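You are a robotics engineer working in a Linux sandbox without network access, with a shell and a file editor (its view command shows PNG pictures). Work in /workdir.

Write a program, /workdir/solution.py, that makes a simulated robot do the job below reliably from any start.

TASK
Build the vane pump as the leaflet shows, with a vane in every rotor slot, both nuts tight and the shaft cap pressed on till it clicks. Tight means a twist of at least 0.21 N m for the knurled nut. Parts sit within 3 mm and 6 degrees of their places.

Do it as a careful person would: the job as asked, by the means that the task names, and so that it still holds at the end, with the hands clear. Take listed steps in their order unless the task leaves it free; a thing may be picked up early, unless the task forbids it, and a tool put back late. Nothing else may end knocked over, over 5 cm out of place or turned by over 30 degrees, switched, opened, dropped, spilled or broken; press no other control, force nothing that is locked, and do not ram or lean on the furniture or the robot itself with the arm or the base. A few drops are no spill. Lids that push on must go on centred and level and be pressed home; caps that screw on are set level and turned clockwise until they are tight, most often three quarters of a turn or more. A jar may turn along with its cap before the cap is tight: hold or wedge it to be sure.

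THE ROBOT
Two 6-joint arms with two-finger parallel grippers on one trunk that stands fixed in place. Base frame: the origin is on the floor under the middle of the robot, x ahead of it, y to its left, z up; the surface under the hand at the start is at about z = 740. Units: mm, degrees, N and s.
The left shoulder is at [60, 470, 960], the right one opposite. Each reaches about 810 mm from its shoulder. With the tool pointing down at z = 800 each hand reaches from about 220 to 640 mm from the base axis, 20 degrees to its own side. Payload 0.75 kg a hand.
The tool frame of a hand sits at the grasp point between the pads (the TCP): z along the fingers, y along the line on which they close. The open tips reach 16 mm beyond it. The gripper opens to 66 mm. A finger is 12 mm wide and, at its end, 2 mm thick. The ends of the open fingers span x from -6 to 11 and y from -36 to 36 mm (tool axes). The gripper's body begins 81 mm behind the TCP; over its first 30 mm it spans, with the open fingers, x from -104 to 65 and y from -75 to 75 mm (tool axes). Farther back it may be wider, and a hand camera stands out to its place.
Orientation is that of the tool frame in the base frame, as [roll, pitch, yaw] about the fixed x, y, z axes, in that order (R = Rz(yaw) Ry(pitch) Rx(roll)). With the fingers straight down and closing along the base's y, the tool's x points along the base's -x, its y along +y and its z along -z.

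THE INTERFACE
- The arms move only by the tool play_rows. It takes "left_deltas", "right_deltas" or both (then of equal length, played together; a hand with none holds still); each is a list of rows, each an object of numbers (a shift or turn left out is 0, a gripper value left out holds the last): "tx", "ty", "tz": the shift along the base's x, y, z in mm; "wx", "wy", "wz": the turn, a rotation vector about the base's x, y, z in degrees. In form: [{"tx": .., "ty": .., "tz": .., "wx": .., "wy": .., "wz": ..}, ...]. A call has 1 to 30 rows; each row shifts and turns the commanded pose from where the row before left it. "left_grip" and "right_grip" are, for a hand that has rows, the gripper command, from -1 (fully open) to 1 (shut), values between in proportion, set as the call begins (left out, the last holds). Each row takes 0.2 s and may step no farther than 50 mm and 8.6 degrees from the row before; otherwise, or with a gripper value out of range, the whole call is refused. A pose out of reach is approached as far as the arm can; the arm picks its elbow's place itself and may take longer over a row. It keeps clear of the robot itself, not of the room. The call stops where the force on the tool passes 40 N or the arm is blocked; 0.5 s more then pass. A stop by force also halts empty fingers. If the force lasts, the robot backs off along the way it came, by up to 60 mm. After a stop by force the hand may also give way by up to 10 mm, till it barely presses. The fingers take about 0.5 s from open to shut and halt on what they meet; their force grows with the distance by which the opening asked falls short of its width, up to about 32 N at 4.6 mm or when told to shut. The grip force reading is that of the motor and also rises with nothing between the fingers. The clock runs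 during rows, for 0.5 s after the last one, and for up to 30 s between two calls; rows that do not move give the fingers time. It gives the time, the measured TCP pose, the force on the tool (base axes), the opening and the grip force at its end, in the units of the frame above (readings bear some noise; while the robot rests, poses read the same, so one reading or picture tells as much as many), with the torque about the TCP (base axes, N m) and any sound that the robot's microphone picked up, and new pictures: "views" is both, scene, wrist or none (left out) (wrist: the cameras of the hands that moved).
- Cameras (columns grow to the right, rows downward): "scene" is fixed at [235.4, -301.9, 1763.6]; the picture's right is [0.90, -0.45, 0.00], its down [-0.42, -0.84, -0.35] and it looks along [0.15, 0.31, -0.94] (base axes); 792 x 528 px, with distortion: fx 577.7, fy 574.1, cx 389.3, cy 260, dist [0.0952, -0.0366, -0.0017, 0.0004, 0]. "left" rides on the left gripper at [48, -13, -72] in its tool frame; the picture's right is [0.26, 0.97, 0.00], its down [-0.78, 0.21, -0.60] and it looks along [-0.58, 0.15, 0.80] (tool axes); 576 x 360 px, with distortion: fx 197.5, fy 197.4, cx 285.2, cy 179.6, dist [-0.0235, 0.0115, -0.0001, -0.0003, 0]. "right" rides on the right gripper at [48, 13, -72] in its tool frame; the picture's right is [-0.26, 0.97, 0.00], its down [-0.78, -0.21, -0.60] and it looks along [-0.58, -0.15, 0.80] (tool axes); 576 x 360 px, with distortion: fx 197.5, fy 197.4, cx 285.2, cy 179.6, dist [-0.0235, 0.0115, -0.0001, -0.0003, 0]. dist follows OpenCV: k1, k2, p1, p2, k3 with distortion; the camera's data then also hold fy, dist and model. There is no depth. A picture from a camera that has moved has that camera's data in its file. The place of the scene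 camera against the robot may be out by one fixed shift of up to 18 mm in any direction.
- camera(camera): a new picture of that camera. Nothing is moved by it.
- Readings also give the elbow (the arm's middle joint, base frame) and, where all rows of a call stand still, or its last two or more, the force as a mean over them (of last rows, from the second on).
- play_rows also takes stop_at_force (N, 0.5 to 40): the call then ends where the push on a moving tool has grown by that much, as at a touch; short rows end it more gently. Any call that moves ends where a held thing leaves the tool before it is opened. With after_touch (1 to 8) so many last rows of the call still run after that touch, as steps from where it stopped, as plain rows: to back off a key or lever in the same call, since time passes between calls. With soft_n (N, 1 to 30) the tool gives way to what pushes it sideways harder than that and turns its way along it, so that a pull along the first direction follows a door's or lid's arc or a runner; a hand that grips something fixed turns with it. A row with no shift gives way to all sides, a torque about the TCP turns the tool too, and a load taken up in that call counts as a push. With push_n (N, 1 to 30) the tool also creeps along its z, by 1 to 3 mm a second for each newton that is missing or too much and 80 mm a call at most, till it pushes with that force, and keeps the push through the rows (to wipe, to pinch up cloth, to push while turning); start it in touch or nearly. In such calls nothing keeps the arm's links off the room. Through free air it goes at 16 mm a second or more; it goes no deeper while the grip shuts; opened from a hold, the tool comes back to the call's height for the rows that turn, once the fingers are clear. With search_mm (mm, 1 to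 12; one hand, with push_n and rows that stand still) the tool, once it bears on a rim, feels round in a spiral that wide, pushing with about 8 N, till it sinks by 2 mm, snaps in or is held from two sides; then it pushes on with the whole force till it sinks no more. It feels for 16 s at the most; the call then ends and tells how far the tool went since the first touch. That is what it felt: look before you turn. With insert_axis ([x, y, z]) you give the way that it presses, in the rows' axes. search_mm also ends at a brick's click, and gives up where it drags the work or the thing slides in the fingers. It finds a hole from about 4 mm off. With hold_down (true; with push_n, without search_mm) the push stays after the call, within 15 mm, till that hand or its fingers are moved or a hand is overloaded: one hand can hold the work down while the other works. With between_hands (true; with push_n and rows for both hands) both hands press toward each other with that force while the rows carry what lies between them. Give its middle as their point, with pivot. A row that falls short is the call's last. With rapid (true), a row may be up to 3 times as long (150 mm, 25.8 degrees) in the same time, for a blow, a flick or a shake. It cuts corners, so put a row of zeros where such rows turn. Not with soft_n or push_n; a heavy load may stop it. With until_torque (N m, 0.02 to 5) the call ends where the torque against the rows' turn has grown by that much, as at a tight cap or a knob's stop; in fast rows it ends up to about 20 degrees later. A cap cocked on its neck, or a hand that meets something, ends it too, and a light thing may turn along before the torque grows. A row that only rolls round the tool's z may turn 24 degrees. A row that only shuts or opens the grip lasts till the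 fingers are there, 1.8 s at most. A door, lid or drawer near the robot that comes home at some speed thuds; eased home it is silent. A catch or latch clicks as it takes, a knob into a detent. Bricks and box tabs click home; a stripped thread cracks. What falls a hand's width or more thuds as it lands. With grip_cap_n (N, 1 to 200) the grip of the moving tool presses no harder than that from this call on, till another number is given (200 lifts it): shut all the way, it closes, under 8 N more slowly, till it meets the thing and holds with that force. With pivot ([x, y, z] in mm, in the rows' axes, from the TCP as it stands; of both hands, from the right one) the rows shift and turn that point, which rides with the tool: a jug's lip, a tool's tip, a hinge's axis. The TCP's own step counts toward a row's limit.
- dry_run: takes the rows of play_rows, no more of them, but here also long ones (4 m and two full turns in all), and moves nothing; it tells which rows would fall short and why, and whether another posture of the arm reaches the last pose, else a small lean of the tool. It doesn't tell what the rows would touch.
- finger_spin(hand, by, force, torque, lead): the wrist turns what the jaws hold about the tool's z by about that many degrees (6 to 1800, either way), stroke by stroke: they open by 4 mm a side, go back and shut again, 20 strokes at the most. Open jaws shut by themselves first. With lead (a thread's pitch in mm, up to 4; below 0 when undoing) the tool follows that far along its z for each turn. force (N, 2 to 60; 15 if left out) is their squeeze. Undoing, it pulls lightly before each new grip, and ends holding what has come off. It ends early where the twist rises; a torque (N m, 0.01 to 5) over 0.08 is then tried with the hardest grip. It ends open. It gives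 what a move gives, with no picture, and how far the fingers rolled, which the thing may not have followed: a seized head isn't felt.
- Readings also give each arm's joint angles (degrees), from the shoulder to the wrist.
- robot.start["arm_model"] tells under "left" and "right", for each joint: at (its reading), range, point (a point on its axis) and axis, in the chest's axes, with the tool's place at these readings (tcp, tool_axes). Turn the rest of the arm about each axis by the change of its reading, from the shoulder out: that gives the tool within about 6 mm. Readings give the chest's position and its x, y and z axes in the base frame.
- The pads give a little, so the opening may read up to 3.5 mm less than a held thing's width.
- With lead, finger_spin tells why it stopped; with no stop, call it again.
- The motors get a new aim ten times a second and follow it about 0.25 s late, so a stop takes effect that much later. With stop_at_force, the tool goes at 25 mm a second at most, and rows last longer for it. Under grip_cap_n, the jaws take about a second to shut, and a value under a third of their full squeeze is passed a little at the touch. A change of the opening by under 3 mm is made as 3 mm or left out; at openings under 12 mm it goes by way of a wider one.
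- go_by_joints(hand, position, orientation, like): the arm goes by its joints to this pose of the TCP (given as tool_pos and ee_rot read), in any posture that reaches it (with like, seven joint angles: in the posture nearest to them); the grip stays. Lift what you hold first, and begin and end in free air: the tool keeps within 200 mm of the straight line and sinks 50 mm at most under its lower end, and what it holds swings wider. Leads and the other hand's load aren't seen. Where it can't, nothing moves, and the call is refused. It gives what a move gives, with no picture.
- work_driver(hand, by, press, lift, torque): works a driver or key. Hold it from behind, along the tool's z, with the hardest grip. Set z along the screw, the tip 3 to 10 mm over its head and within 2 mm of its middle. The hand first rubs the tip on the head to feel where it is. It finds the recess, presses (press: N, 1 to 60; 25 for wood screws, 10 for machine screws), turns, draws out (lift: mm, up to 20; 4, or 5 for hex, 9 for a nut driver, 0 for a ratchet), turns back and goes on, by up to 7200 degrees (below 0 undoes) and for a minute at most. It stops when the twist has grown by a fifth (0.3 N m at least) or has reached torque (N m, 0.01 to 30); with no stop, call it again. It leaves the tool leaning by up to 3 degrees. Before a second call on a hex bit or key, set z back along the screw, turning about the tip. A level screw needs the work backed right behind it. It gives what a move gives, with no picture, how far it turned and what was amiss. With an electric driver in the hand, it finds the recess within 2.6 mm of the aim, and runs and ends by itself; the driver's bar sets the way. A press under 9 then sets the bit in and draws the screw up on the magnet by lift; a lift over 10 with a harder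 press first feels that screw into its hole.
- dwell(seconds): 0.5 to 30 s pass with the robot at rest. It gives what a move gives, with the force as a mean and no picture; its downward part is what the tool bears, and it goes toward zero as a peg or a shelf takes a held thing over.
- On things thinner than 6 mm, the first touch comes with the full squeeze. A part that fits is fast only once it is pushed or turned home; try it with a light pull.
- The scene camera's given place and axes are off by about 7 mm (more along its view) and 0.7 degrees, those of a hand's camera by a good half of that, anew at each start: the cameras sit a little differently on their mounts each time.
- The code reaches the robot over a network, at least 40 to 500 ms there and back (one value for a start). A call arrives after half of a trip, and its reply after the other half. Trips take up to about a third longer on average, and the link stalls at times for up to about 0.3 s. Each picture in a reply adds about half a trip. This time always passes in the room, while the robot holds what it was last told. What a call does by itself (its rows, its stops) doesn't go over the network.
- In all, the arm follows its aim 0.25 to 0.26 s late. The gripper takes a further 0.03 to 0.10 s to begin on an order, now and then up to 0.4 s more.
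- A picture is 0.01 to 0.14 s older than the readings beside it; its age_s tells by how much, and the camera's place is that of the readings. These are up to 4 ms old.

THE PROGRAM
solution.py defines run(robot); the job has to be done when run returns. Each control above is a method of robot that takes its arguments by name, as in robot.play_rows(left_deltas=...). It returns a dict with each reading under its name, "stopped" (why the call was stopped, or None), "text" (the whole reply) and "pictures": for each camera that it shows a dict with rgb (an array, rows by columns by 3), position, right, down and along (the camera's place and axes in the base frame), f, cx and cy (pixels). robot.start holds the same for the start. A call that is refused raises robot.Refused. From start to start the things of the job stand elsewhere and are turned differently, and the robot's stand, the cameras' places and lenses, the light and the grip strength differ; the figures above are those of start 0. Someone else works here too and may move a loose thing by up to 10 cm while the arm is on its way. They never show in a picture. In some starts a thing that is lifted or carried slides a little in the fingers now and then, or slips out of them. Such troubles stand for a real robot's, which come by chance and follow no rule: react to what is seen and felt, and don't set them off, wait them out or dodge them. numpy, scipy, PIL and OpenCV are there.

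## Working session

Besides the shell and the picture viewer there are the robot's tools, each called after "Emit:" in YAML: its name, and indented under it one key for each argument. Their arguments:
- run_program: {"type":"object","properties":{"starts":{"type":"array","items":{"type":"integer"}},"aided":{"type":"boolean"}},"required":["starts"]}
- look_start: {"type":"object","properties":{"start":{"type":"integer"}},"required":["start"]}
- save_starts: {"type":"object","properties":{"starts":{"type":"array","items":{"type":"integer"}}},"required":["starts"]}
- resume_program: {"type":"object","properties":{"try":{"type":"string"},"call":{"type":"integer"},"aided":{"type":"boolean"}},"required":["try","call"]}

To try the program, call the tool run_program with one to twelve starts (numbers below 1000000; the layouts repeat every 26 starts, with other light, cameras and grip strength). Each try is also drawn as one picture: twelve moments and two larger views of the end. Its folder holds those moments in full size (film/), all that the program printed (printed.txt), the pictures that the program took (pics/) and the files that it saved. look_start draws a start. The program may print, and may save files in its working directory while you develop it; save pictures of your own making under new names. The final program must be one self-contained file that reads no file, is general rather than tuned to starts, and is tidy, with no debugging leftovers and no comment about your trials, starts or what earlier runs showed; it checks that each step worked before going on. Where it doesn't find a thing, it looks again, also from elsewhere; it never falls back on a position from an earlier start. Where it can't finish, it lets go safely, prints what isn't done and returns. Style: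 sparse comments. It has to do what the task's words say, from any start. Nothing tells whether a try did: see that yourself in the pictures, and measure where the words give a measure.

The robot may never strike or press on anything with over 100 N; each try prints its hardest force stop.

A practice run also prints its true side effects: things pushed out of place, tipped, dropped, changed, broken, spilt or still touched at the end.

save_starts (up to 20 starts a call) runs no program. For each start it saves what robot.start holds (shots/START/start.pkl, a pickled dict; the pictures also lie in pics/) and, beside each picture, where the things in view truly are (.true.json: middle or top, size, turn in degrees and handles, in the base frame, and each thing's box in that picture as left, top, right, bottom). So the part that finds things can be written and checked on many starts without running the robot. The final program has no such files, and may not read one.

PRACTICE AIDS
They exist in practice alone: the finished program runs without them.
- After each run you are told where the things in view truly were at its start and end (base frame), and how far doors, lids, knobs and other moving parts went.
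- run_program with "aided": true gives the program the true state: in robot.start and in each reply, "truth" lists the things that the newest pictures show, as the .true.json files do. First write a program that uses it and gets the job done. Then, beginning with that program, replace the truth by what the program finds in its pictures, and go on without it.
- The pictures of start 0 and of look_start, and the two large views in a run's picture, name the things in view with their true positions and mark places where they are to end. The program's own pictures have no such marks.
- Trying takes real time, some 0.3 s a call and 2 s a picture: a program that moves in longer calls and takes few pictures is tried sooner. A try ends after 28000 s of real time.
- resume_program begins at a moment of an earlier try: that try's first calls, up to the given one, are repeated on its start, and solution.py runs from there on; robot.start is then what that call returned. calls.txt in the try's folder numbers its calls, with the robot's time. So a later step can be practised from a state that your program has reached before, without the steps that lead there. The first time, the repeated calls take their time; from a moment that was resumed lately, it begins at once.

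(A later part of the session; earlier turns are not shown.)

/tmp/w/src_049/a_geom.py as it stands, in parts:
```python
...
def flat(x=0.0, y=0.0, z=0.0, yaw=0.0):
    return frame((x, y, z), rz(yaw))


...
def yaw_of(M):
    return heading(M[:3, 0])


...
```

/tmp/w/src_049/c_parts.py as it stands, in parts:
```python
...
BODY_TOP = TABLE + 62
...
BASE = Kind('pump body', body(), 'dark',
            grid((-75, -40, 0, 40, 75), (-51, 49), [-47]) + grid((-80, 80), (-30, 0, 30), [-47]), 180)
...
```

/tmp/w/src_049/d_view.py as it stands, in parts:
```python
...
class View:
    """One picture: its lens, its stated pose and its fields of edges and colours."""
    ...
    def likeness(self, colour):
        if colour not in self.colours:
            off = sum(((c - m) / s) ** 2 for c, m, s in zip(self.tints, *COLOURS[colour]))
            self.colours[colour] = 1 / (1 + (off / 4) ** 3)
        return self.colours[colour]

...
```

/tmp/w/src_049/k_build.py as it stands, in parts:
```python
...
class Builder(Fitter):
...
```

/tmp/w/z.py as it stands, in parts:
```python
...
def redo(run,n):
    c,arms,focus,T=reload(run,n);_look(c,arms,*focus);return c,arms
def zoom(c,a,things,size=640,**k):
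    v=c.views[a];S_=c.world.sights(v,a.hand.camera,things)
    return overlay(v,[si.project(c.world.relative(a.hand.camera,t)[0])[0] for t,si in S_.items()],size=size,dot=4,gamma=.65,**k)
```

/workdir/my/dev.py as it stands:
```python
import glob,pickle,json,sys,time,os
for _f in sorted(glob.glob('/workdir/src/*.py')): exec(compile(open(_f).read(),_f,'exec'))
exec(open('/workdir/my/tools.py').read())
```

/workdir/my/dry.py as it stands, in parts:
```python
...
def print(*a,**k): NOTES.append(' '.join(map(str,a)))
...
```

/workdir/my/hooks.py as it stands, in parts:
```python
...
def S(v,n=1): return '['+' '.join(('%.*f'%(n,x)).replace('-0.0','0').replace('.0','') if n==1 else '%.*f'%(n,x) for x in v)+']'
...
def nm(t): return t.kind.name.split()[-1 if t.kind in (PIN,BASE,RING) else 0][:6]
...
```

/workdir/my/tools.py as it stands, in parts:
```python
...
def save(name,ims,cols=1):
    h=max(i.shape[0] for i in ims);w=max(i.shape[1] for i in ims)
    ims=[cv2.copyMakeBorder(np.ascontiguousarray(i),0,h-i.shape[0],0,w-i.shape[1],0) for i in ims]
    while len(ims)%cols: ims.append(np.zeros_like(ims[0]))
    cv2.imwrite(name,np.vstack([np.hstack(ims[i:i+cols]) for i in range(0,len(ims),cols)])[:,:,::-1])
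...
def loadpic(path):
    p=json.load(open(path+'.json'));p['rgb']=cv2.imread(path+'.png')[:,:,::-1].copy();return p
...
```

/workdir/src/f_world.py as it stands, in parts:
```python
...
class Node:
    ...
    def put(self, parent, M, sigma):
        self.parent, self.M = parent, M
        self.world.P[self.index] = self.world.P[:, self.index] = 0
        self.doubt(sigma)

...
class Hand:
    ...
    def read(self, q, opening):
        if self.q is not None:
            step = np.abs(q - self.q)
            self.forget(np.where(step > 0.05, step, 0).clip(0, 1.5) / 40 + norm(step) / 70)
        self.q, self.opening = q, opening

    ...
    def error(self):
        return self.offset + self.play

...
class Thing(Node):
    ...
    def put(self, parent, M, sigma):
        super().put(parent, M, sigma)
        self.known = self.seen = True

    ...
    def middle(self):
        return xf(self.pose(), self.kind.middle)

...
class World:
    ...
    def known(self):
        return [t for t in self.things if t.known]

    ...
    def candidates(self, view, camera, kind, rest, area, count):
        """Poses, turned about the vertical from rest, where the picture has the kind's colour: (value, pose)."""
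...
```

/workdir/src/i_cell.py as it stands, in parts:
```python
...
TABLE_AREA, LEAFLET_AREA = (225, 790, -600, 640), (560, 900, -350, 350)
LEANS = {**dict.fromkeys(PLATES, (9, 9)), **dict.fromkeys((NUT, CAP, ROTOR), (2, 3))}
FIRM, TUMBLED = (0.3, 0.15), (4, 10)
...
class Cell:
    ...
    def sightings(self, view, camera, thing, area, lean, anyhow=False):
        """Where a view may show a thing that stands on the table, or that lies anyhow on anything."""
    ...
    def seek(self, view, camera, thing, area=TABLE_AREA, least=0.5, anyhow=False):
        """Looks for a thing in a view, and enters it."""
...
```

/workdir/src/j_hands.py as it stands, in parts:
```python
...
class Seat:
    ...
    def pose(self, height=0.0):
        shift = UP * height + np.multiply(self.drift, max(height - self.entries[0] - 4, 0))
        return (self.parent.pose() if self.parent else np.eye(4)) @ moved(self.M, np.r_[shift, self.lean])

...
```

```bash
cd /workdir; export OMP_NUM_THREADS=1; rm -f my/a.png; python my/pp.py 051_start21 2 1.0 019s 026s 066l 029l; cat my/pp.py | head -20; cat /tmp/w/s1016.py; cat /tmp/w/z.py; ls runs/051_start21/st runs/051_start21/ck runs/051_start21/ov
```

```text
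import cv2,sys,numpy as np
run,cols,sc=sys.argv[1],int(sys.argv[2]),float(sys.argv[3])
ims=[]
for f in sys.argv[4:]:
    n={'l':'left','r':'right','s':'scene'}[f[-1]]
    im=cv2.resize(cv2.imread('runs/%s/pics/%03d_%s.png'%(run,int(f[:-1]),n)),(576,360))
    im=cv2.resize(im,None,fx=sc,fy=sc,interpolation=cv2.INTER_AREA);cv2.putText(im,f,(5,16),0,.5,(255,255,0),1);ims.append(im)
while len(ims)%cols: ims.append(ims[0]*0)
cv2.imwrite('my/a.png',np.vstack([np.hstack(ims[i:i+cols]) for i in range(0,len(ims),cols)]))
exec(open('/tmp/w/z.py').read())
log=lambda *a:print(*a)
R='runs/049_start1016/pics/'
class Rob:
    Refused=Refused
    start=pickle.load(open('shots/2/start.pkl','rb'))
Rob.start['pictures']['scene']=loadpic(R+'000_scene')
c=Builder(Rob);c.world.scene.put(None, View(Rob.start['pictures']['scene']).pose, (16, 16, 20, 0.7, 0.7, 0.7))
print(c.gains)
v=View(loadpic(R+'022_scene'),c.gains['scene'])
for t in (c.leaflet,c.tray,c.base,c.board,c.cover,c.ring,c.cap,*c.nuts):
    area=LEAFLET_AREA if t is c.leaflet else TABLE_AREA
    if t is c.tray: print([('%.2f'%s,S(p[:3,3],0),'%.0f'%yaw_of(p)) for s,p in c.world.candidates(v,c.world.scene,TRAY,flat(z=TABLE),area,6)])
    f=c.sightings(v,c.world.scene,t,area,LEANS.get(t.kind,FIRM))
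    print(nm(t),[('%.2f'%s,S(p[:3,3],0),'%.0f'%yaw_of(p)) for s,p,_ in f[:4]])
    c.seek(v,c.world.scene,t,area,0.55 if t.kind in LEANS else 0.4)
save('my/a.png',[np.uint8(np.dstack([v.likeness('blue')*255]*3)),np.uint8(v.rgb.clip(0,255))],2)
exec(open('/workdir/my/dev.py').read())
exec(open('/workdir/my/hooks.py').read())
class Refused(Exception): pass
def reload(run,n):
    st,pics,T,focus=pickle.load(open(f'/workdir/runs/{run}/st/{n:03d}.pkl','rb'));c=loads(st);P={}
    for h,(p,q,o) in pics.items():
        P[c.arms[h]]={**p,'rgb':cv2.imdecode(p['rgb'],1)};c.arms[h].hand.read(q,o)
    if not hasattr(c,'gains'): c.gains=dict(scene=1,left=1,right=1)
    c.snap=lambda *a:P
    return c,list(P),[c.world.things[i] for i in focus],T
def redo(run,n):
    c,arms,focus,T=reload(run,n);_look(c,arms,*focus);return c,arms
def zoom(c,a,things,size=640,**k):
    v=c.views[a];S_=c.world.sights(v,a.hand.camera,things)
    return overlay(v,[si.project(c.world.relative(a.hand.camera,t)[0])[0] for t,si in S_.items()],size=size,dot=4,gamma=.65,**k)
runs/051_start21/ck:
end.pkl

runs/051_start21/ov:
001l.jpg
002r.jpg
003r.jpg
004r.jpg
005l.jpg
006l.jpg
007r.jpg
008r.jpg
009r.jpg
010l.jpg
011l.jpg
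012r.jpg
013r.jpg
014r.jpg
015l.jpg
016l.jpg
017r.jpg
018r.jpg
019r.jpg
020l.jpg
021l.jpg

runs/051_start21/st:
001.pkl
002.pkl
003.pkl
004.pkl
005.pkl
006.pkl
007.pkl
008.pkl
009.pkl
010.pkl
011.pkl
012.pkl
013.pkl
014.pkl
015.pkl
016.pkl
017.pkl
018.pkl
019.pkl
020.pkl
021.pkl
```

View /workdir/my/a.png

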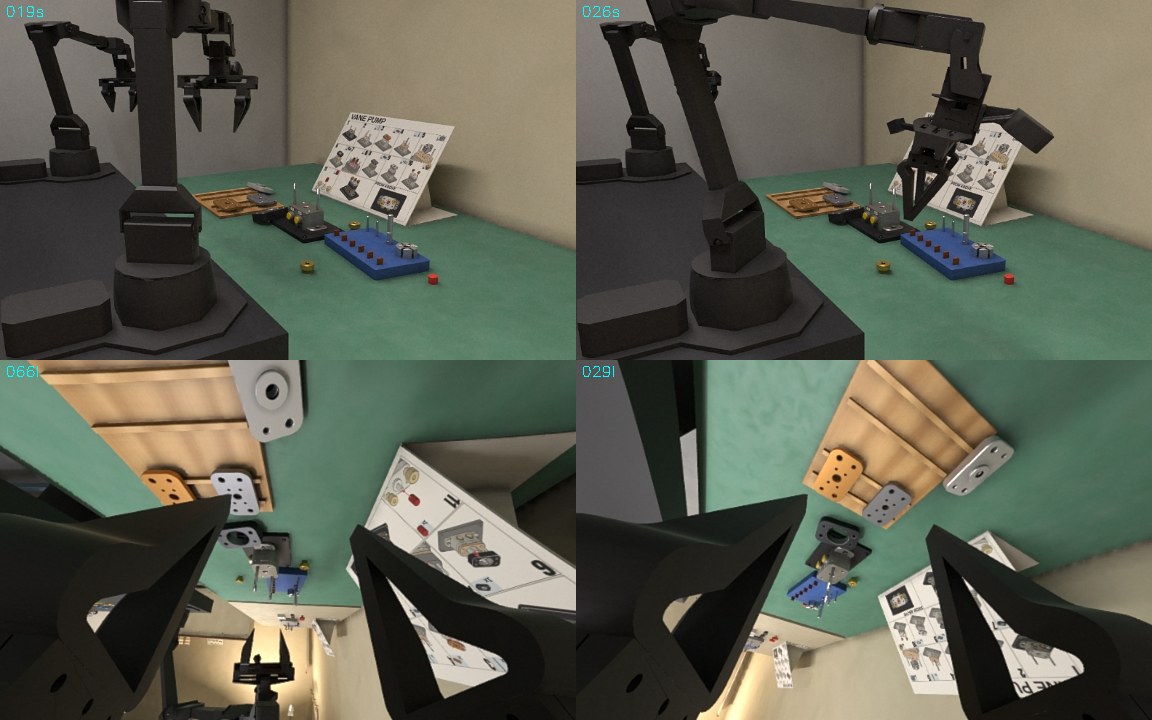

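```bash
cd /workdir; export OMP_NUM_THREADS=1; cat > /tmp/w/s21.py <<'E'
exec(open('/tmp/w/z.py').read())
log=lambda *a:print(*a)
R='runs/051_start21/pics/'
class Rob:
    Refused=Refused
    start=pickle.load(open('shots/2/start.pkl','rb'))
Rob.start['pictures']['scene']=loadpic(R+'000_scene')
c=Builder(Rob);c.world.scene.put(None, View(Rob.start['pictures']['scene']).pose, (16, 16, 20, 0.7, 0.7, 0.7))
print(c.gains, S(c.world.scene.pose()[:3,3],0))
v=View(loadpic(R+'019_scene'),c.gains['scene'])
for t in (c.leaflet,c.tray,c.base,c.board,c.cover,c.ring,c.cap,*c.nuts):
    area=LEAFLET_AREA if t is c.leaflet else TABLE_AREA
    if t is c.base: print([('%.2f'%s,S(p[:3,3],0),'%.0f'%yaw_of(p)) for s,p in c.world.candidates(v,c.world.scene,BASE,flat(z=BODY_TOP),area,6)])
    f=c.sightings(v,c.world.scene,t,area,LEANS.get(t.kind,FIRM))
    print(nm(t),[('%.2f'%s,S(p[:3,3],0),'%.0f'%yaw_of(p)) for s,p,_ in f[:4]])
    c.seek(v,c.world.scene,t,area,0.55 if t.kind in LEANS else 0.4)
ims=[]
for n in (4,9,14,19):
    c,arms=redo('051_start21',n);a=arms[0];v=c.views[a]
    print(n,[(nm(t),S(t.middle(),0)) for t in c.world.known() if not t.parent])
    print([('%.2f'%s,S(p[:3,3],0),'%.0f'%yaw_of(p)) for s,p in c.world.candidates(v,a.hand.camera,BASE,flat(z=BODY_TOP),TABLE_AREA,6)])
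    f=c.sightings(v,a.hand.camera,c.base,TABLE_AREA,FIRM)
    print([('%.2f'%s,S(p[:3,3],0),'%.0f'%yaw_of(p)) for s,p,_ in f[:4]])
    ims.append(np.uint8(v.rgb.clip(0,255)))
    ims.append(np.uint8(np.dstack([v.likeness(BASE.colour)*255]*3)))
save('my/a.png',ims,2)
E
rm -f my/a.png; python /tmp/w/s21.py; cat src/c_parts.py
```

```text
{'scene': 1.111952781677246, 'right': 0.9467372298240662, 'left': 1.1136380434036255} [-114 -1120 1206]
leafle [('0.90', '[731 12 755]', '2'), ('0.69', '[739 48 754]', '-2'), ('0.55', '[757 108 751]', '-9'), ('0.49', '[776 135 751]', '-7')]
tray [('0.32', '[526 -319 741]', '-84'), ('0.20', '[510 -286 739]', '-0'), ('0.10', '[445 -199 740]', '148'), ('0.07', '[403 -398 742]', '-179')]
[('0.59', '[498 -37 802]', '-80'), ('0.56', '[528 -27 802]', '-130'), ('0.56', '[253 268 802]', '-130'), ('0.56', '[338 613 802]', '-100'), ('0.55', '[328 573 802]', '-100'), ('0.54', '[308 428 802]', '-90')]
body [('0.29', '[496 -40 802]', '-81'), ('0.29', '[252 263 803]', '-127'), ('0.27', '[516 -27 803]', '-140'), ('0.20', '[329 567 803]', '-104')]
board [('0.51', '[440 211 739]', '-83'), ('0.33', '[447 312 739]', '-88'), ('0.32', '[450 121 740]', '-80'), ('0.25', '[485 96 740]', '-168')]
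cover [('0.61', '[518 181 782]', '0'), ('0.54', '[241 305 789]', '-29'), ('0.54', '[561 272 751]', '-48'), ('0.52', '[566 284 748]', '-88')]
ring [('0.56', '[556 -42 687]', '-95'), ('0.52', '[451 -169 746]', '71'), ('0.48', '[383 -269 792]', '41'), ('0.48', '[467 -148 735]', '35')]
cap [('0.90', '[548 -437 741]', '-0'), ('0.81', '[544 -441 742]', '-0'), ('0.42', '[524 -243 740]', '0'), ('0.37', '[540 -132 740]', '-0')]
nut [('0.83', '[366 -284 740]', '-0'), ('0.66', '[593 -125 741]', '-0'), ('0.62', '[590 -129 740]', '-0'), ('0.33', '[490 5 740]', '-0')]
nut [('0.67', '[593 -126 741]', '-0'), ('0.65', '[593 -126 740]', '-0'), ('0.36', '[492 8 740]', '0'), ('0.32', '[502 33 741]', '-0')]
4 [('tray', '[543 -283 753]'), ('board', '[437 239 749]'), ('leafle', '[829 49 869]'), ('ring', '[550 -52 718]'), ('cover', '[524 218 787]'), ('cap', '[559 -440 748]'), ('nut', '[377 -284 751]'), ('nut', '[606 -130 751]')]
[('0.60', '[538 -37 802]', '-70'), ('0.46', '[538 18 802]', '-40'), ('0.44', '[573 3 802]', '-150'), ('0.43', '[498 8 802]', '-100'), ('0.35', '[553 123 802]', '-70'), ('0.35', '[563 -132 802]', '-60')]
[('0.47', '[521 -51 829]', '-87'), ('0.17', '[550 -136 803]', '-61'), ('0.16', '[545 25 796]', '-43'), ('0.15', '[554 127 800]', '-68')]
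9 [('tray', '[543 -283 753]'), ('board', '[437 239 749]'), ('leafle', '[829 49 869]'), ('ring', '[550 -52 718]'), ('cover', '[524 218 787]'), ('cap', '[559 -440 748]'), ('nut', '[377 -284 751]'), ('nut', '[606 -130 751]')]
[('0.59', '[518 3 802]', '-70'), ('0.33', '[483 163 802]', '-90'), ('0.30', '[528 103 802]', '-70'), ('0.30', '[458 128 802]', '-60'), ('0.29', '[528 -152 802]', '-110'), ('0.28', '[458 213 802]', '-180')]
[('0.39', '[535 -5 813]', '-89'), ('0.27', '[532 -160 813]', '-92'), ('0.16', '[528 111 794]', '-69'), ('0.15', '[460 173 820]', '-177')]
14 [('tray', '[543 -283 753]'), ('board', '[437 239 749]'), ('leafle', '[829 49 869]'), ('ring', '[550 -52 718]'), ('cover', '[524 218 787]'), ('cap', '[559 -440 748]'), ('nut', '[377 -284 751]'), ('nut', '[606 -130 751]')]
[('0.56', '[528 23 802]', '-60'), ('0.56', '[533 -7 802]', '-70'), ('0.31', '[608 -57 802]', '-180'), ('0.30', '[508 -107 802]', '-130'), ('0.28', '[468 133 802]', '-60'), ('0.27', '[448 98 802]', '-20')]
[('0.49', '[528 -50 823]', '-90'), ('0.21', '[516 47 786]', '-71'), ('0.18', '[446 91 807]', '-17'), ('0.17', '[467 141 795]', '-56')]
19 [('tray', '[559 -284 753]'), ('board', '[455 238 749]'), ('leafle', '[846 47 869]'), ('ring', '[564 -57 720]'), ('cover', '[541 216 787]'), ('cap', '[574 -442 749]'), ('nut', '[393 -284 751]'), ('nut', '[622 -132 752]')]
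[('0.54', '[528 -2 802]', '-90'), ('0.34', '[513 48 802]', '-70'), ('0.31', '[468 113 802]', '-70'), ('0.29', '[528 -112 802]', '-90'), ('0.26', '[418 18 802]', '-70'), ('0.24', '[623 -57 802]', '-100')]
[('0.40', '[527 -15 808]', '-91'), ('0.29', '[526 -111 807]', '-90'), ('0.15', '[495 36 803]', '-79'), ('0.14', '[469 115 800]', '-72')]
# ---------------------------------------------------------------- the things of the job

STUDS = ((35, 13), (-35, -13))
DOWELS = ((-35, 13), (35, -13))
STUD_TOP = 61.0
BODY_TOP = TABLE + 62
OPEN = 66.0
UPRIGHT = np.eye(4)


class Hold:
    """A way to take a thing that lies in a rest: across width, at x along it, with the fingertips down to height.

    A spare hold only serves to move the thing to a handier place."""

    def __init__(self, width, height, azimuths=(0,), curved=False, x=0.0, tilts=(-40, 65), roll=0, price=0.0,
                 spare=False, rest=UPRIGHT):
        self.width, self.height, self.azimuths, self.curved = width, height, np.array(azimuths), curved
        self.x, self.tilts, self.roll, self.price, self.spare, self.rest = x, tilts, roll, price, spare, rest
        self.wide = min(width + (12 if x else 18), OPEN)
        self.loose = min(width + (7 if curved or width > 20 else 4.5), OPEN)

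    def suits(self, pose):
        return abs(tilt_of(pose) - tilt_of(self.rest)) < 45


class Kind:
    """A kind of thing. Its frame stands at the middle of its foot; spots are points of its colour.

    It looks the same turned by period (0: round). Its rests are the ways it can lie, upright first."""

    def __init__(self, name, shape, colour, spots, period, weight=0.0, *holds):
        self.name, self.shape, self.colour, self.period = name, shape, colour, period
        self.spots, self.weight, self.holds = np.array(spots, float), weight, holds
        self.rests = list({rest.tobytes(): rest for rest in [UPRIGHT] + [hold.rest for hold in holds]}.values())
        self.low, self.high = shape.skin.min(0), shape.skin.max(0)
        self.height = self.high[2]
        self.middle = (self.low + self.high) / 2
        self.radius = norm(self.high - self.middle)
        self.slant = max(3, 100 / self.radius)
        self.edge_colour = colour if colour == 'brown' else None

    def attitude(self, pose):
        """Which of its own directions is up at a pose, with those that look alike taken as one."""
        x, y, z = pose[2, :3]
        return np.array([abs(x), abs(y), z]) if self.period == 180 else np.array([np.hypot(x, y), 0, z])

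    def level(self, pose, height):
        """The nearest pose in which it rests on level ground at a height."""
        rest = min(self.rests, key=lambda r: norm(self.attitude(r) - self.attitude(pose)))
        return flat(*xf(pose, self.middle)[:2], height, heading(pose[:3, :3] @ rest[0, :3])) @ rest

    def depth(self, hold):
        """How far the fingertips reach down past the top."""
        return xf(hold.rest, self.shape.skin)[:, 2].max() - hold.height


def grid(xs, ys, zs):
    return list(itertools.product(xs, ys, zs))


def plate(height, bevel, bore=None, ports=False):
    s = Shape().block(48, 29, 15.5, 0, height, bevel=bevel)
    for z in (0, height):
        for stud, dowel in zip(STUDS, DOWELS):
            s.arc(stud, 4.4, z).arc(dowel, 3.2, z)
        if bore:
            s.arc((0, 0), bore[0], z, r2=bore[1])
        for x, y, _ in grid((-15, 15), (-8.8, 8.8), [0] * ports):
            s.arc((x, y), 2.2, z)
    return s


def body():
    s = Shape().block(48, 29, 15.5, -10.5, 0, edges='ts', bevel=0.2).block(47, 28, 15, -47, -10.5, edges='')
    s.block(87.3, 57.2, 4.5, -62, -47, edges='t').block(71, 25, 10, -47, -38, edges='').arc((0, 0), 7.1, 0)
    for stud, dowel, side in zip(STUDS, DOWELS, (1, -1)):
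        s.rod(3.8, 0, STUD_TOP - 1.5, stud, 's').rod(2.75, STUD_TOP - 1.5, STUD_TOP, stud, 't').arc(dowel, 3.05, 0)
        s.block(11, 5, 0, -35, -13, (19 * side, -34), edges='')
        s.path([(19.1 * side + 9.5 * np.cos(a), -39.7, 9.5 * np.sin(a) - 24.1) for a in np.arange(0, 361, 15) * DEG])
        s.path([(x * side, -29.1, z) for x, z in zip((10.8, 27.1, 27.1, 10.8, 10.8), (-2.8, -2.8, -10.4, -10.4, -2.8))])
    return s


def rotor():
    s = Shape().rod(21.5, 0, 22, edges='s', bevel=0.3)
    for k in range(6):
        M = flat(yaw=60 * k)
        s.arc((0, 0), 21.2, 21.7, 60 * k + 8, 60 * k + 52).arc((0, 0), 21.2, 0.3, 60 * k + 7, 60 * k + 53)
        s.path(xf(M, [(21, 2.5, 21.7), (9.5, 2.5, 21.7), (9.5, -2.5, 21.7), (21, -2.5, 21.7)]))
        s.path(xf(M, [(6.4, 3.6, 21.7), (6.4, -3.6, 21.7)]))
        for side in (2.3, -2.3):
            s.path(xf(M, [(21.4, side, 1), (21.4, side, 21)]))
    return s


def shaft():
    s = Shape().rod(5.1, 0, 13, edges='bs').rod(7, 13, 30, bevel=0.3).rod(6.7, 30, 52, edges='s')
    return s.rod(5.8, 52, 94, edges='ts', bevel=0.5)


def board():
    s = Shape().block(124, 98, 0, 0, 10)
    for x in (-89, -41, 41, 89):
        s.block(4, 90, 0, 10, 18, (x, 0), edges='t')
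    return s


def tray():
    s = Shape().block(110, 64.3, 5.5, 0, 26, (0, -0.7), bevel=0.3)
    return s.arc((-90, 39), 4, 26).arc((-50, 39), 4, 26).arc((0, 39), 8, 26)


def leaflet():
    corners = [(x, y, z) for x, z in ((0, 0), (149, 257)) for y in (-210, 210)]
    s = Shape().path([corners[k] for k in (0, 1, 3, 2, 0)]).hull(corners + [(200, -210, 0), (200, 210, 0)])
    s.skin = np.vstack([s.skin, s.P[::4]])
    return s


def stand():
    """The robot's own stand, which the hands have to keep clear of."""
    s = Shape().block(190, 650, 0, TABLE, 850, (-8, 0), edges='')
    s.skin = np.array(grid([182], range(-650, 651, 15), [850]), float)
    return s.rod(70, TABLE, 1010, (60, 470), '').rod(70, TABLE, 1010, (60, -470), '')


def round_holds(width, height):
    return [Hold(width, height, curved=True, roll=roll, price=abs(roll) / 12, spare=bool(roll))
            for roll in (0, 8, -8, 15, -15)]


def lying(length, radius, yaw=0):
    """The rest of a thing that lies with its top toward x and its axis at the height radius."""
    return frame((-length / 2, 0, radius), ry(90) @ rz(yaw))


def side_hold(width, height, x, *rest, **more):
    return Hold(width, height, (0, 180), x=x, rest=lying(*rest), **more)


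def tumbled_holds(width, x, length):
    return (side_hold(width, width / 2 - 6.5, x, length, width / 2, curved=True, spare=True),
            Hold(width, 2, curved=True, spare=True, rest=frame(UP * length, rx(180))))


def plate_holds(low, height, boss=0.0):
    """Across the width of a plate that lies upright, stands on an end or lies upside down."""
    return (Hold(58, low), side_hold(58, 41.4, low + 6.6 - height / 2, height, 48, spare=True),
            Hold(58, low + boss, spare=True, rest=frame(UP * height, ry(180))))


def plate_spots(z):
    return grid((-40, -24, 0, 24, 40), (-22, 22), [z]) + grid((-42, -28, 28, 42), [0], [z])


BASE = Kind('pump body', body(), 'dark',
            grid((-75, -40, 0, 40, 75), (-51, 49), [-47]) + grid((-80, 80), (-30, 0, 30), [-47]), 180)
TRAY = Kind('tray', tray(), 'blue', grid(range(-100, 101, 40), (-56, -20, 10, 56), [26]), 360)
BOARD = Kind('board', board(), 'wood', grid((-114, -65, -15, 15, 65, 114), (-92, -50, 0, 50, 92), [10]), 180)
LEAFLET = Kind('leaflet', leaflet(), 'paper',
               [(0.58 * z, y, z) for z in (8, 60, 120, 180) for y in range(-195, 196, 65)], 360)
PIN = Kind('dowel pin', Shape().rod(3, 0, 56, bevel=0.35), 'metal', grid([0], [0], range(4, 56, 6)), 0, 0.1,
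           Hold(6, 45, curved=True), side_hold(6, 0.4, 15, 56, 3, curved=True))
SHAFT = Kind('shaft', shaft(), 'metal', grid([0], [0], range(5, 94, 7)), 60, 0.8,
             Hold(11.6, 70, range(0, 60, 10), True), side_hold(11.6, 1, 15, 94, 7, curved=True))
ROTOR = Kind('rotor', rotor(), 'metal', [rz(30 + 60 * k) @ (15, 0, 22) for k in range(6)], 60, 2.2,
             Hold(43, 10, (-10, 0, 10), True), tumbled_holds(43, 2, 22)[0])
VANE = Kind('vane', Shape().block(5.8, 2.1, 0, 0, 22, bevel=0.25), 'brown', grid((-3, 3), [0], (4, 11, 18)), 180, 0.0,
            Hold(4.2, 14), Hold(4.2, 16, (0, 180), x=4, price=0.4), Hold(11.6, 15, (90,), price=0.3),
            side_hold(11.6, 0.4, 4, 22, 2.1, 90, spare=True), side_hold(4.2, 2, 4, 22, 5.8, spare=True),
            Hold(22, 0.4, (90, -90), price=1, spare=True, rest=lying(22, 2.1, 90)))
BRONZE = Kind('bronze plate', plate(8, 0.3, (7.5, 7.5), True), 'bronze', plate_spots(8), 180, 3.4, *plate_holds(1, 8))
RING = Kind('cam ring', plate(22, 0.3, (25.7, 22.6)), 'iron', grid((-42, -30, 30, 42), (-21, 0, 21), [22]), 180, 5.2,
            *plate_holds(8, 22), Hold(24, 12, (90, -90), x=36, tilts=(-25, 35), price=1.5, spare=True))
STEEL = Kind('steel plate', plate(8, 0.3, (6.5, 6.5), True), 'grey', plate_spots(8), 180, 3.1, *plate_holds(1, 8))
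COVER = Kind('cover', plate(13, 0.6).rod(14.3, 13, 18.5, bevel=0.3).arc((0, 0), 5.9, 18.5), 'pale',
             plate_spots(13), 180, 2.0, *plate_holds(2.5, 18.5, 5.5),
             Hold(28.6, 13, range(0, 180, 20), True, tilts=(-30, 40), price=1.0, spare=True))
NUT = Kind('nut', Shape().rod(14, 10, 22, bevel=0.6).rod(8.7, 0, 10, edges='bs').arc((0, 0), 4.1, 22), 'brass',
           grid((-8, 8), (-8, 8), [17]) + [(0, 0, 12)], 0, 0.5, *round_holds(28, 11.5), *tumbled_holds(28, 5, 22))
CAP = Kind('cap', Shape().rod(9, 0, 16, bevel=0.6).arc((0, 0), 5.9, 0), 'red', grid((-4, 4), (-4, 4), [10]), 0, 0.0,
           *round_holds(18, 5), *tumbled_holds(18, 1, 16))
RING.rests.append(frame((0, 11, 29), rx(90)))
COVER.rests.append(frame((0, 9, 29), rx(90)))
PLATES, SLENDER = (BRONZE, RING, STEEL, COVER), (PIN, SHAFT)
SMALL = (PIN, SHAFT, ROTOR, VANE, NUT, CAP)

TRAY_PLACES = ([(PIN, flat(x, 39, 10)) for x in (-90, -50)] + [(SHAFT, flat(0, 39, 4)), (ROTOR, flat(70, 33, 26))]
               + [(VANE, flat(x, -43, 19, 90)) for x in range(-90, 91, 36)])
BOARD_PLACES = [(BRONZE, flat(65, -52, 18)), (STEEL, flat(65, 52, 18))]

# Colours as middle and spread of log(red / green), log(blue / green) and log(green).
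TABLE_TINT, TABLE_SHADE = (-0.29, -0.23), 4.9
COLOURS = {
    'blue': ((-0.42, 0.58, 4.4), (0.3, 0.25, 1.0)),
    'wood': ((0.3, -0.52, 4.8), (0.14, 0.25, 0.7)),
    'bronze': ((0.4, -0.8, 4.7), (0.17, 0.33, 0.8)),
    'brown': ((0.5, -0.4, 4.0), (0.24, 0.4, 0.9)),
    'brass': ((0.12, -0.9, 4.9), (0.14, 0.32, 0.8)),
    'red': ((1.1, -0.1, 4.1), (0.42, 0.25, 0.9)),
    'dark': ((0.0, 0.02, 3.5), (0.16, 0.16, 0.6)),
    'iron': ((-0.02, 0.02, 3.9), (0.16, 0.16, 0.7)),
    'grey': ((0.0, 0.02, 4.7), (0.12, 0.15, 0.55)),
    'pale': ((0.0, -0.03, 5.2), (0.1, 0.14, 0.45)),
    'paper': ((0.02, -0.08, 5.3), (0.1, 0.13, 0.4)),
    'metal': ((-0.05, -0.03, 4.8), (0.16, 0.16, 0.8)),
}

# ---------------------------------------------------------------- the hand, in its tool frame

PINCH = np.array([3.1, 0.0, 12.0])
CAMERA = {'right': frame((48.3, 12.8, -72.3), Rotation.from_matrix(
    [[-0.2561, -0.7757, -0.5768], [0.9667, -0.2056, -0.1527], [0, -0.5967, 0.8025]]).as_matrix())}
CAMERA['left'] = np.diag([1, -1, 1, 1]) @ CAMERA['right'] @ np.diag([-1, 1, 1, 1])


@functools.lru_cache(None)
def hand_shape(opening):
    s = Shape()
    for side in (1, -1):
        def finger(points):
            return (np.array(points, float) + (0, opening / 2, 0)) * (1, side, 1)
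        s.path(finger([(8.6, 3.3, 14.0), (17.7, 23.4, -32.0)])).path(finger([(-2.6, 0.2, 13.9), (-25.7, 6.7, -50.2)]))
        s.path(finger([(7.2, -0.05, 16.3), (-0.8, -0.05, 16.3)]))
        waist = grid((19.4, -22.3), (5.7, 27.2), [-40.5])
        tip = grid((8.1, -1.8), (0, 2.1), [16.3])
        s.hull(finger(np.vstack(np.linspace(tip, waist, 17))))
        knuckle = ((29, -44), (36, -56), (35, -72), (20, -84), (-32, -65), (-28, -84))
        s.hull(finger(waist + [(x, y, z) for x, z in knuckle for y in (6, 32)]))
    s.hull(grid((-34, 27), (-77, 77), (-79, -130))).hull(grid((30, 68), (-25, 25), (-70, -102)))
    return s.hull(grid((-109, -30), (-30, 30), (-80, -160))).hull(grid((-40, 40), (-40, 40), (-130, -230)))
```

View /workdir/my/a.png

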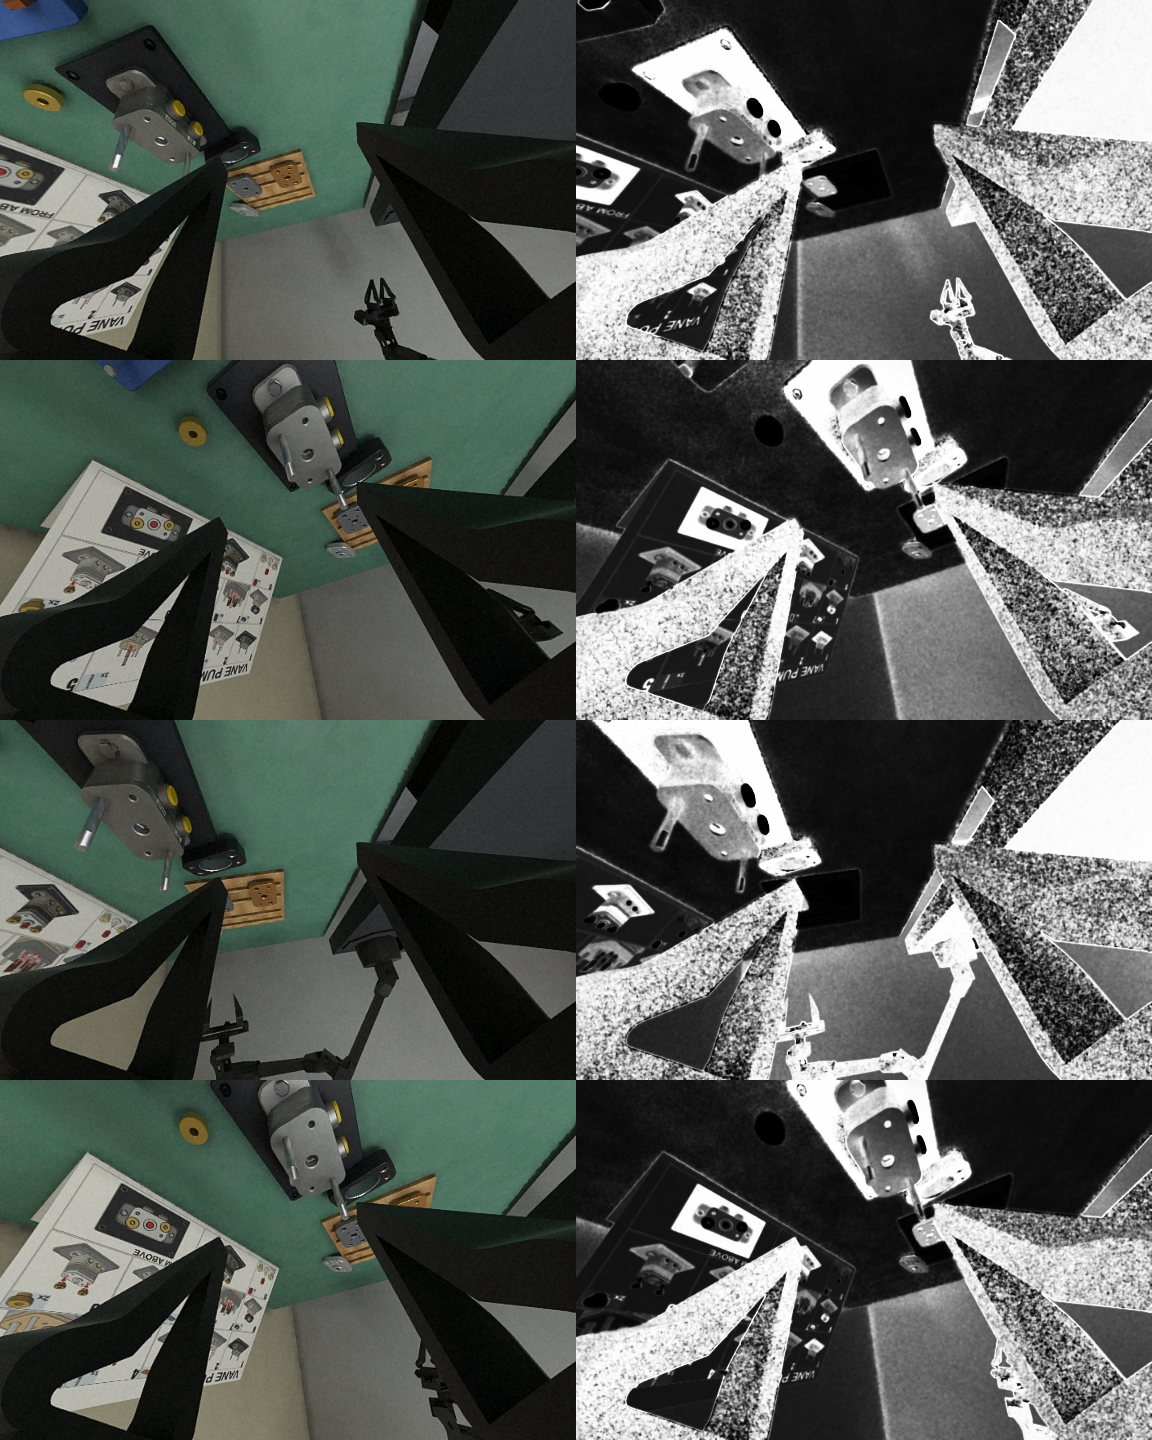

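```bash
cd /workdir; export OMP_NUM_THREADS=1; cat > /tmp/w/s21b.py <<'E'
exec(open('/tmp/w/z.py').read())
log=lambda *a:print(*a)
ims=[]
for n in (4,9,14,19):
    c,arms=redo('051_start21',n);a=arms[0];v=c.views[a];c.ring.known=False
    f=c.sightings(v,a.hand.camera,c.base,TABLE_AREA,FIRM)
    print([('%.2f'%s,S(p[:3,3],0),'%.0f'%yaw_of(p)) for s,p,_ in f[:4]])
    c.seek(v,a.hand.camera,c.base,TABLE_AREA,0.3);print(c.base.score,S(c.base.pose()[:3,3],0),S(a.hand.error()))
    ims.append(zoom(c,a,[c.base],480))
save('my/a.png',ims,4)
E
rm -f my/a.png; python /tmp/w/s21b.py; for d in runs/051_*; do echo $d; grep -E "look.*body|KNOWN" $d/log.txt | cut -c1-150; done
```

```text
[('0.47', '[521 -51 829]', '-87'), ('0.23', '[506 128 802]', '-94'), ('0.17', '[550 -136 803]', '-61'), ('0.17', '[502 14 805]', '-101')]
0.5340241843415471 [520 -54 802] [0 2.2 1.3 0.3 -2.2 -1.1]
[('0.39', '[535 -5 813]', '-89'), ('0.27', '[532 -160 813]', '-92'), ('0.16', '[528 111 794]', '-69'), ('0.15', '[460 173 820]', '-177')]
0.4441032003861534 [530 -5 802] [0 0.9 0.5 0.8 -0.1 0.3]
[('0.49', '[528 -50 823]', '-90'), ('0.24', '[535 83 758]', '-55'), ('0.18', '[446 91 807]', '-17'), ('0.17', '[467 141 795]', '-56')]
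0.5098648634966805 [518 -43 802] [-0.1 1.6 0.9 2.9 -0.7 0]
[('0.40', '[527 -15 808]', '-91'), ('0.33', '[526 -99 805]', '-90'), ('0.26', '[493 -130 806]', '-6'), ('0.15', '[495 36 803]', '-79')]
0.4420551201855063 [531 -19 802] [-0.5 0.3 0.6 -0.9 1.3 1.9]
runs/051_start1016
  48.4 look 2 l[2.9 -9.2 -6.8] body:0.77/215
 159.4 look 26 r[-2.8 7.6 -11.2] body:0.68/242
 159.4 KNOWN [('body', '[484 102 801]'), ('tray', '[572 -202 753]'), ('board', '[475 386 749]'), ('leafle', '[773 197 869]'), ('ring', '[568 516 758]'
runs/051_start1019
  36.2 look 2 l[0.5 4.1 -0.6] body:0.72/219
  56.1 look 6 r[5.9 -1.5 -5.7] body:0.51/232
  56.1 KNOWN [('body', '[477 98 802]'), ('tray', '[454 -199 753]'), ('board', '[477 375 749]'), ('leafle', '[765 125 868]'), ('ring', '[398 478 761]')
runs/051_start1021
  39.4 look 2 r[4.6 0.2 -6.6] body:0.76/240
  55.4 look 6 l[0 4.1 -3.9] body:0.80/220
  55.4 KNOWN [('body', '[479 -50 802]'), ('tray', '[573 -254 753]'), ('board', '[533 238 749]'), ('leafle', '[795 -76 869]'), ('ring', '[399 313 759]'
runs/051_start158
  77.6 look 5 l[-5.6 -7.6 1.2] body:0.79/233
  94.4 look 9 r[1.8 4.5 -4.7] body:0.59/232
  94.4 KNOWN [('body', '[481 103 802]'), ('tray', '[570 -189 753]'), ('board', '[473 390 749]'), ('leafle', '[879 292 868]'), ('ring', '[566 521 759]'
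runs/051_start160
  53.6 look 4 r[-7.8 -10.7 -12] body:0.66/225
 110.9 look 18 l[-6.8 -15 -2.3] body:0.79/249
 110.9 KNOWN [('body', '[517 -70 802]'), ('tray', '[557 -281 753]'), ('board', '[569 248 749]'), ('leafle', '[772 -164 869]'), ('ring', '[400 109 749]
runs/051_start18
  52.0 look 2 r[-0.8 10.8 -8.5] body:0.72/205
  82.8 look 10 l[-0.1 -3 -4.3] body:0.73/212
  82.8 KNOWN [('body', '[475 -47 802]'), ('tray', '[529 -252 753]'), ('board', '[382 191 749]'), ('leafle', '[785 20 869]'), ('ring', '[303 347 754]')
runs/051_start207
  51.0 look 2 r[-1 -5.4 -13.4] body:0.81/216
  66.8 look 6 l[0.5 -2.1 -3.6] body:0.77/221
  66.8 KNOWN [('body', '[475 -57 802]'), ('tray', '[536 -346 753]'), ('board', '[518 241 749]'), ('leafle', '[797 -8 869]'), ('ring', '[401 174 755]')
runs/051_start21
runs/051_start221
  58.0 look 4 l[2 1.4 -0.9] body:0.72/231
 120.6 look 18 r[2.3 0.1 1.3] body:0.59/201
 120.6 KNOWN [('body', '[480 40 802]'), ('tray', '[599 -223 753]'), ('board', '[488 342 749]'), ('leafle', '[793 136 869]'), ('ring', '[566 76 758]'),
runs/051_start241
  36.5 look 2 r[-5.3 -3.1 -4.6] body:0.67/220
  72.5 look 11 l[-1.1 -5.9 -2.4] body:0.76/266
  72.5 KNOWN [('body', '[474 -60 801]'), ('tray', '[572 -262 753]'), ('board', '[528 233 749]'), ('leafle', '[791 -80 869]'), ('ring', '[396 308 761]'
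runs/051_start251
  53.5 look 2 r[-4 0.7 -12.1] body:0.72/209
  70.8 look 6 r[0.6 -2.2 -3.7] body:0.70/227
  70.8 KNOWN [('body', '[521 1 801]'), ('tray', '[596 -205 753]'), ('board', '[455 262 749]'), ('leafle', '[841 14 869]'), ('ring', '[424 51 759]'), (
runs/051_start257
  38.5 look 2 r[4.7 0.7 -4.1] body:0.65/227
  77.2 look 12 l[5.6 1 -5.1] body:0.71/217
  77.2 KNOWN [('body', '[477 -3 801]'), ('tray', '[423 -224 753]'), ('board', '[560 292 749]'), ('leafle', '[808 23 869]'), ('ring', '[493 420 759]'),
```

View /workdir/my/a.png

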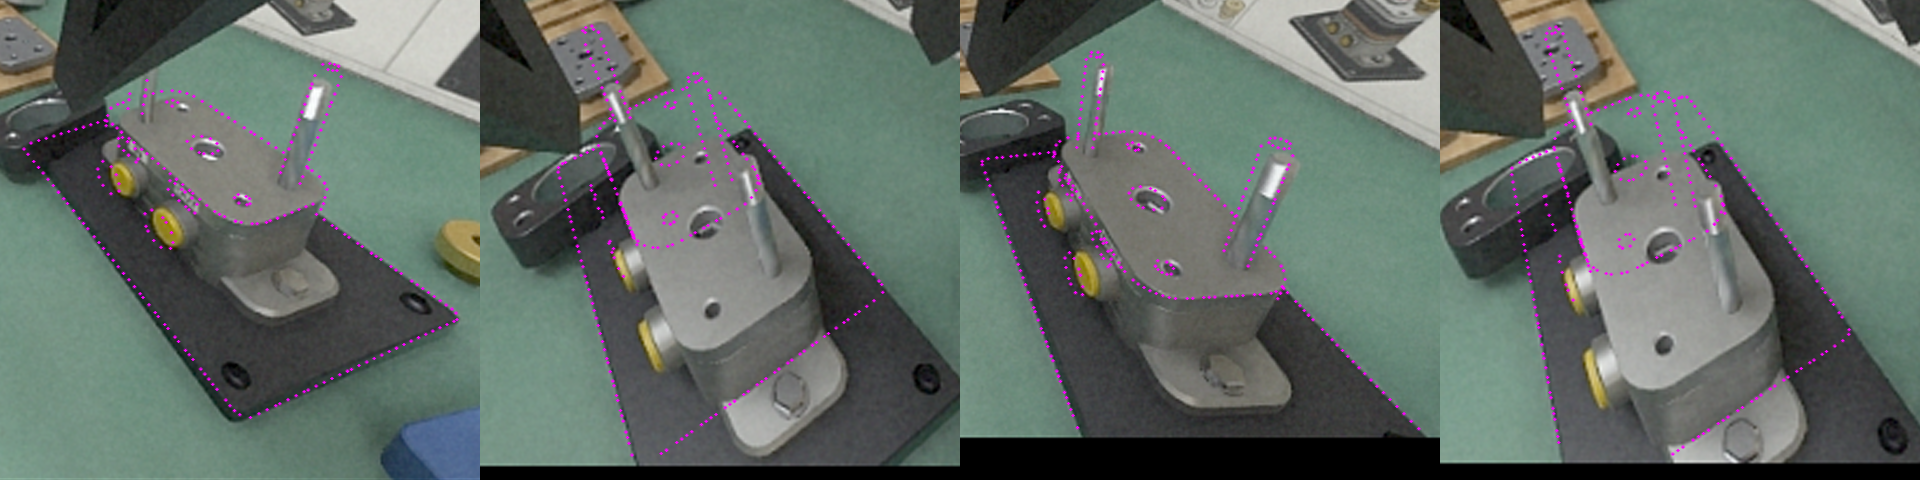

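```bash
cd /workdir; export OMP_NUM_THREADS=1; cat > /tmp/w/s21c.py <<'E'
exec(open('/tmp/w/z.py').read())
log=lambda *a:None
ims=[]
for r,n in (('1019',6),('158',9),('221',18),('160',4),('257',2),('1016',26),('241',2),('251',6)):
    c,arms=redo('051_start'+r,n);a=arms[0];v=c.views[a]
    print(r,'%.2f'%c.base.score,S(c.base.pose()[:3,3],0),S(a.hand.error()))
    ims.append(zoom(c,a,[c.base],480))
save('my/a.png',ims,4)
E
rm -f my/a.png; python /tmp/w/s21c.py
```

```text
1019 0.51 [477 98 802] [-0.3 0.7 -0.2 0.6 0.4 -1.6]
158 0.59 [481 103 802] [2.6 1.5 -0.5 -6 -3.3 -0.4]
221 0.59 [480 40 802] [0.9 0.6 0.2 -1.7 -0.8 -0.5]
160 0.66 [520 -75 802] [0.2 0.2 1 -3 1.7 -4.9]
257 0.65 [482 -5 802] [-0.8 -0.2 1.3 1.4 -2.4 3]
1016 0.68 [484 102 802] [2 1.3 -0.7 -5.1 -2.5 -1.2]
241 0.67 [471 -54 802] [0.2 -0.5 1.6 0.1 -0.2 -3.9]
251 0.70 [521 1 802] [0.9 0 1.5 -1.2 -0.2 -2]
```

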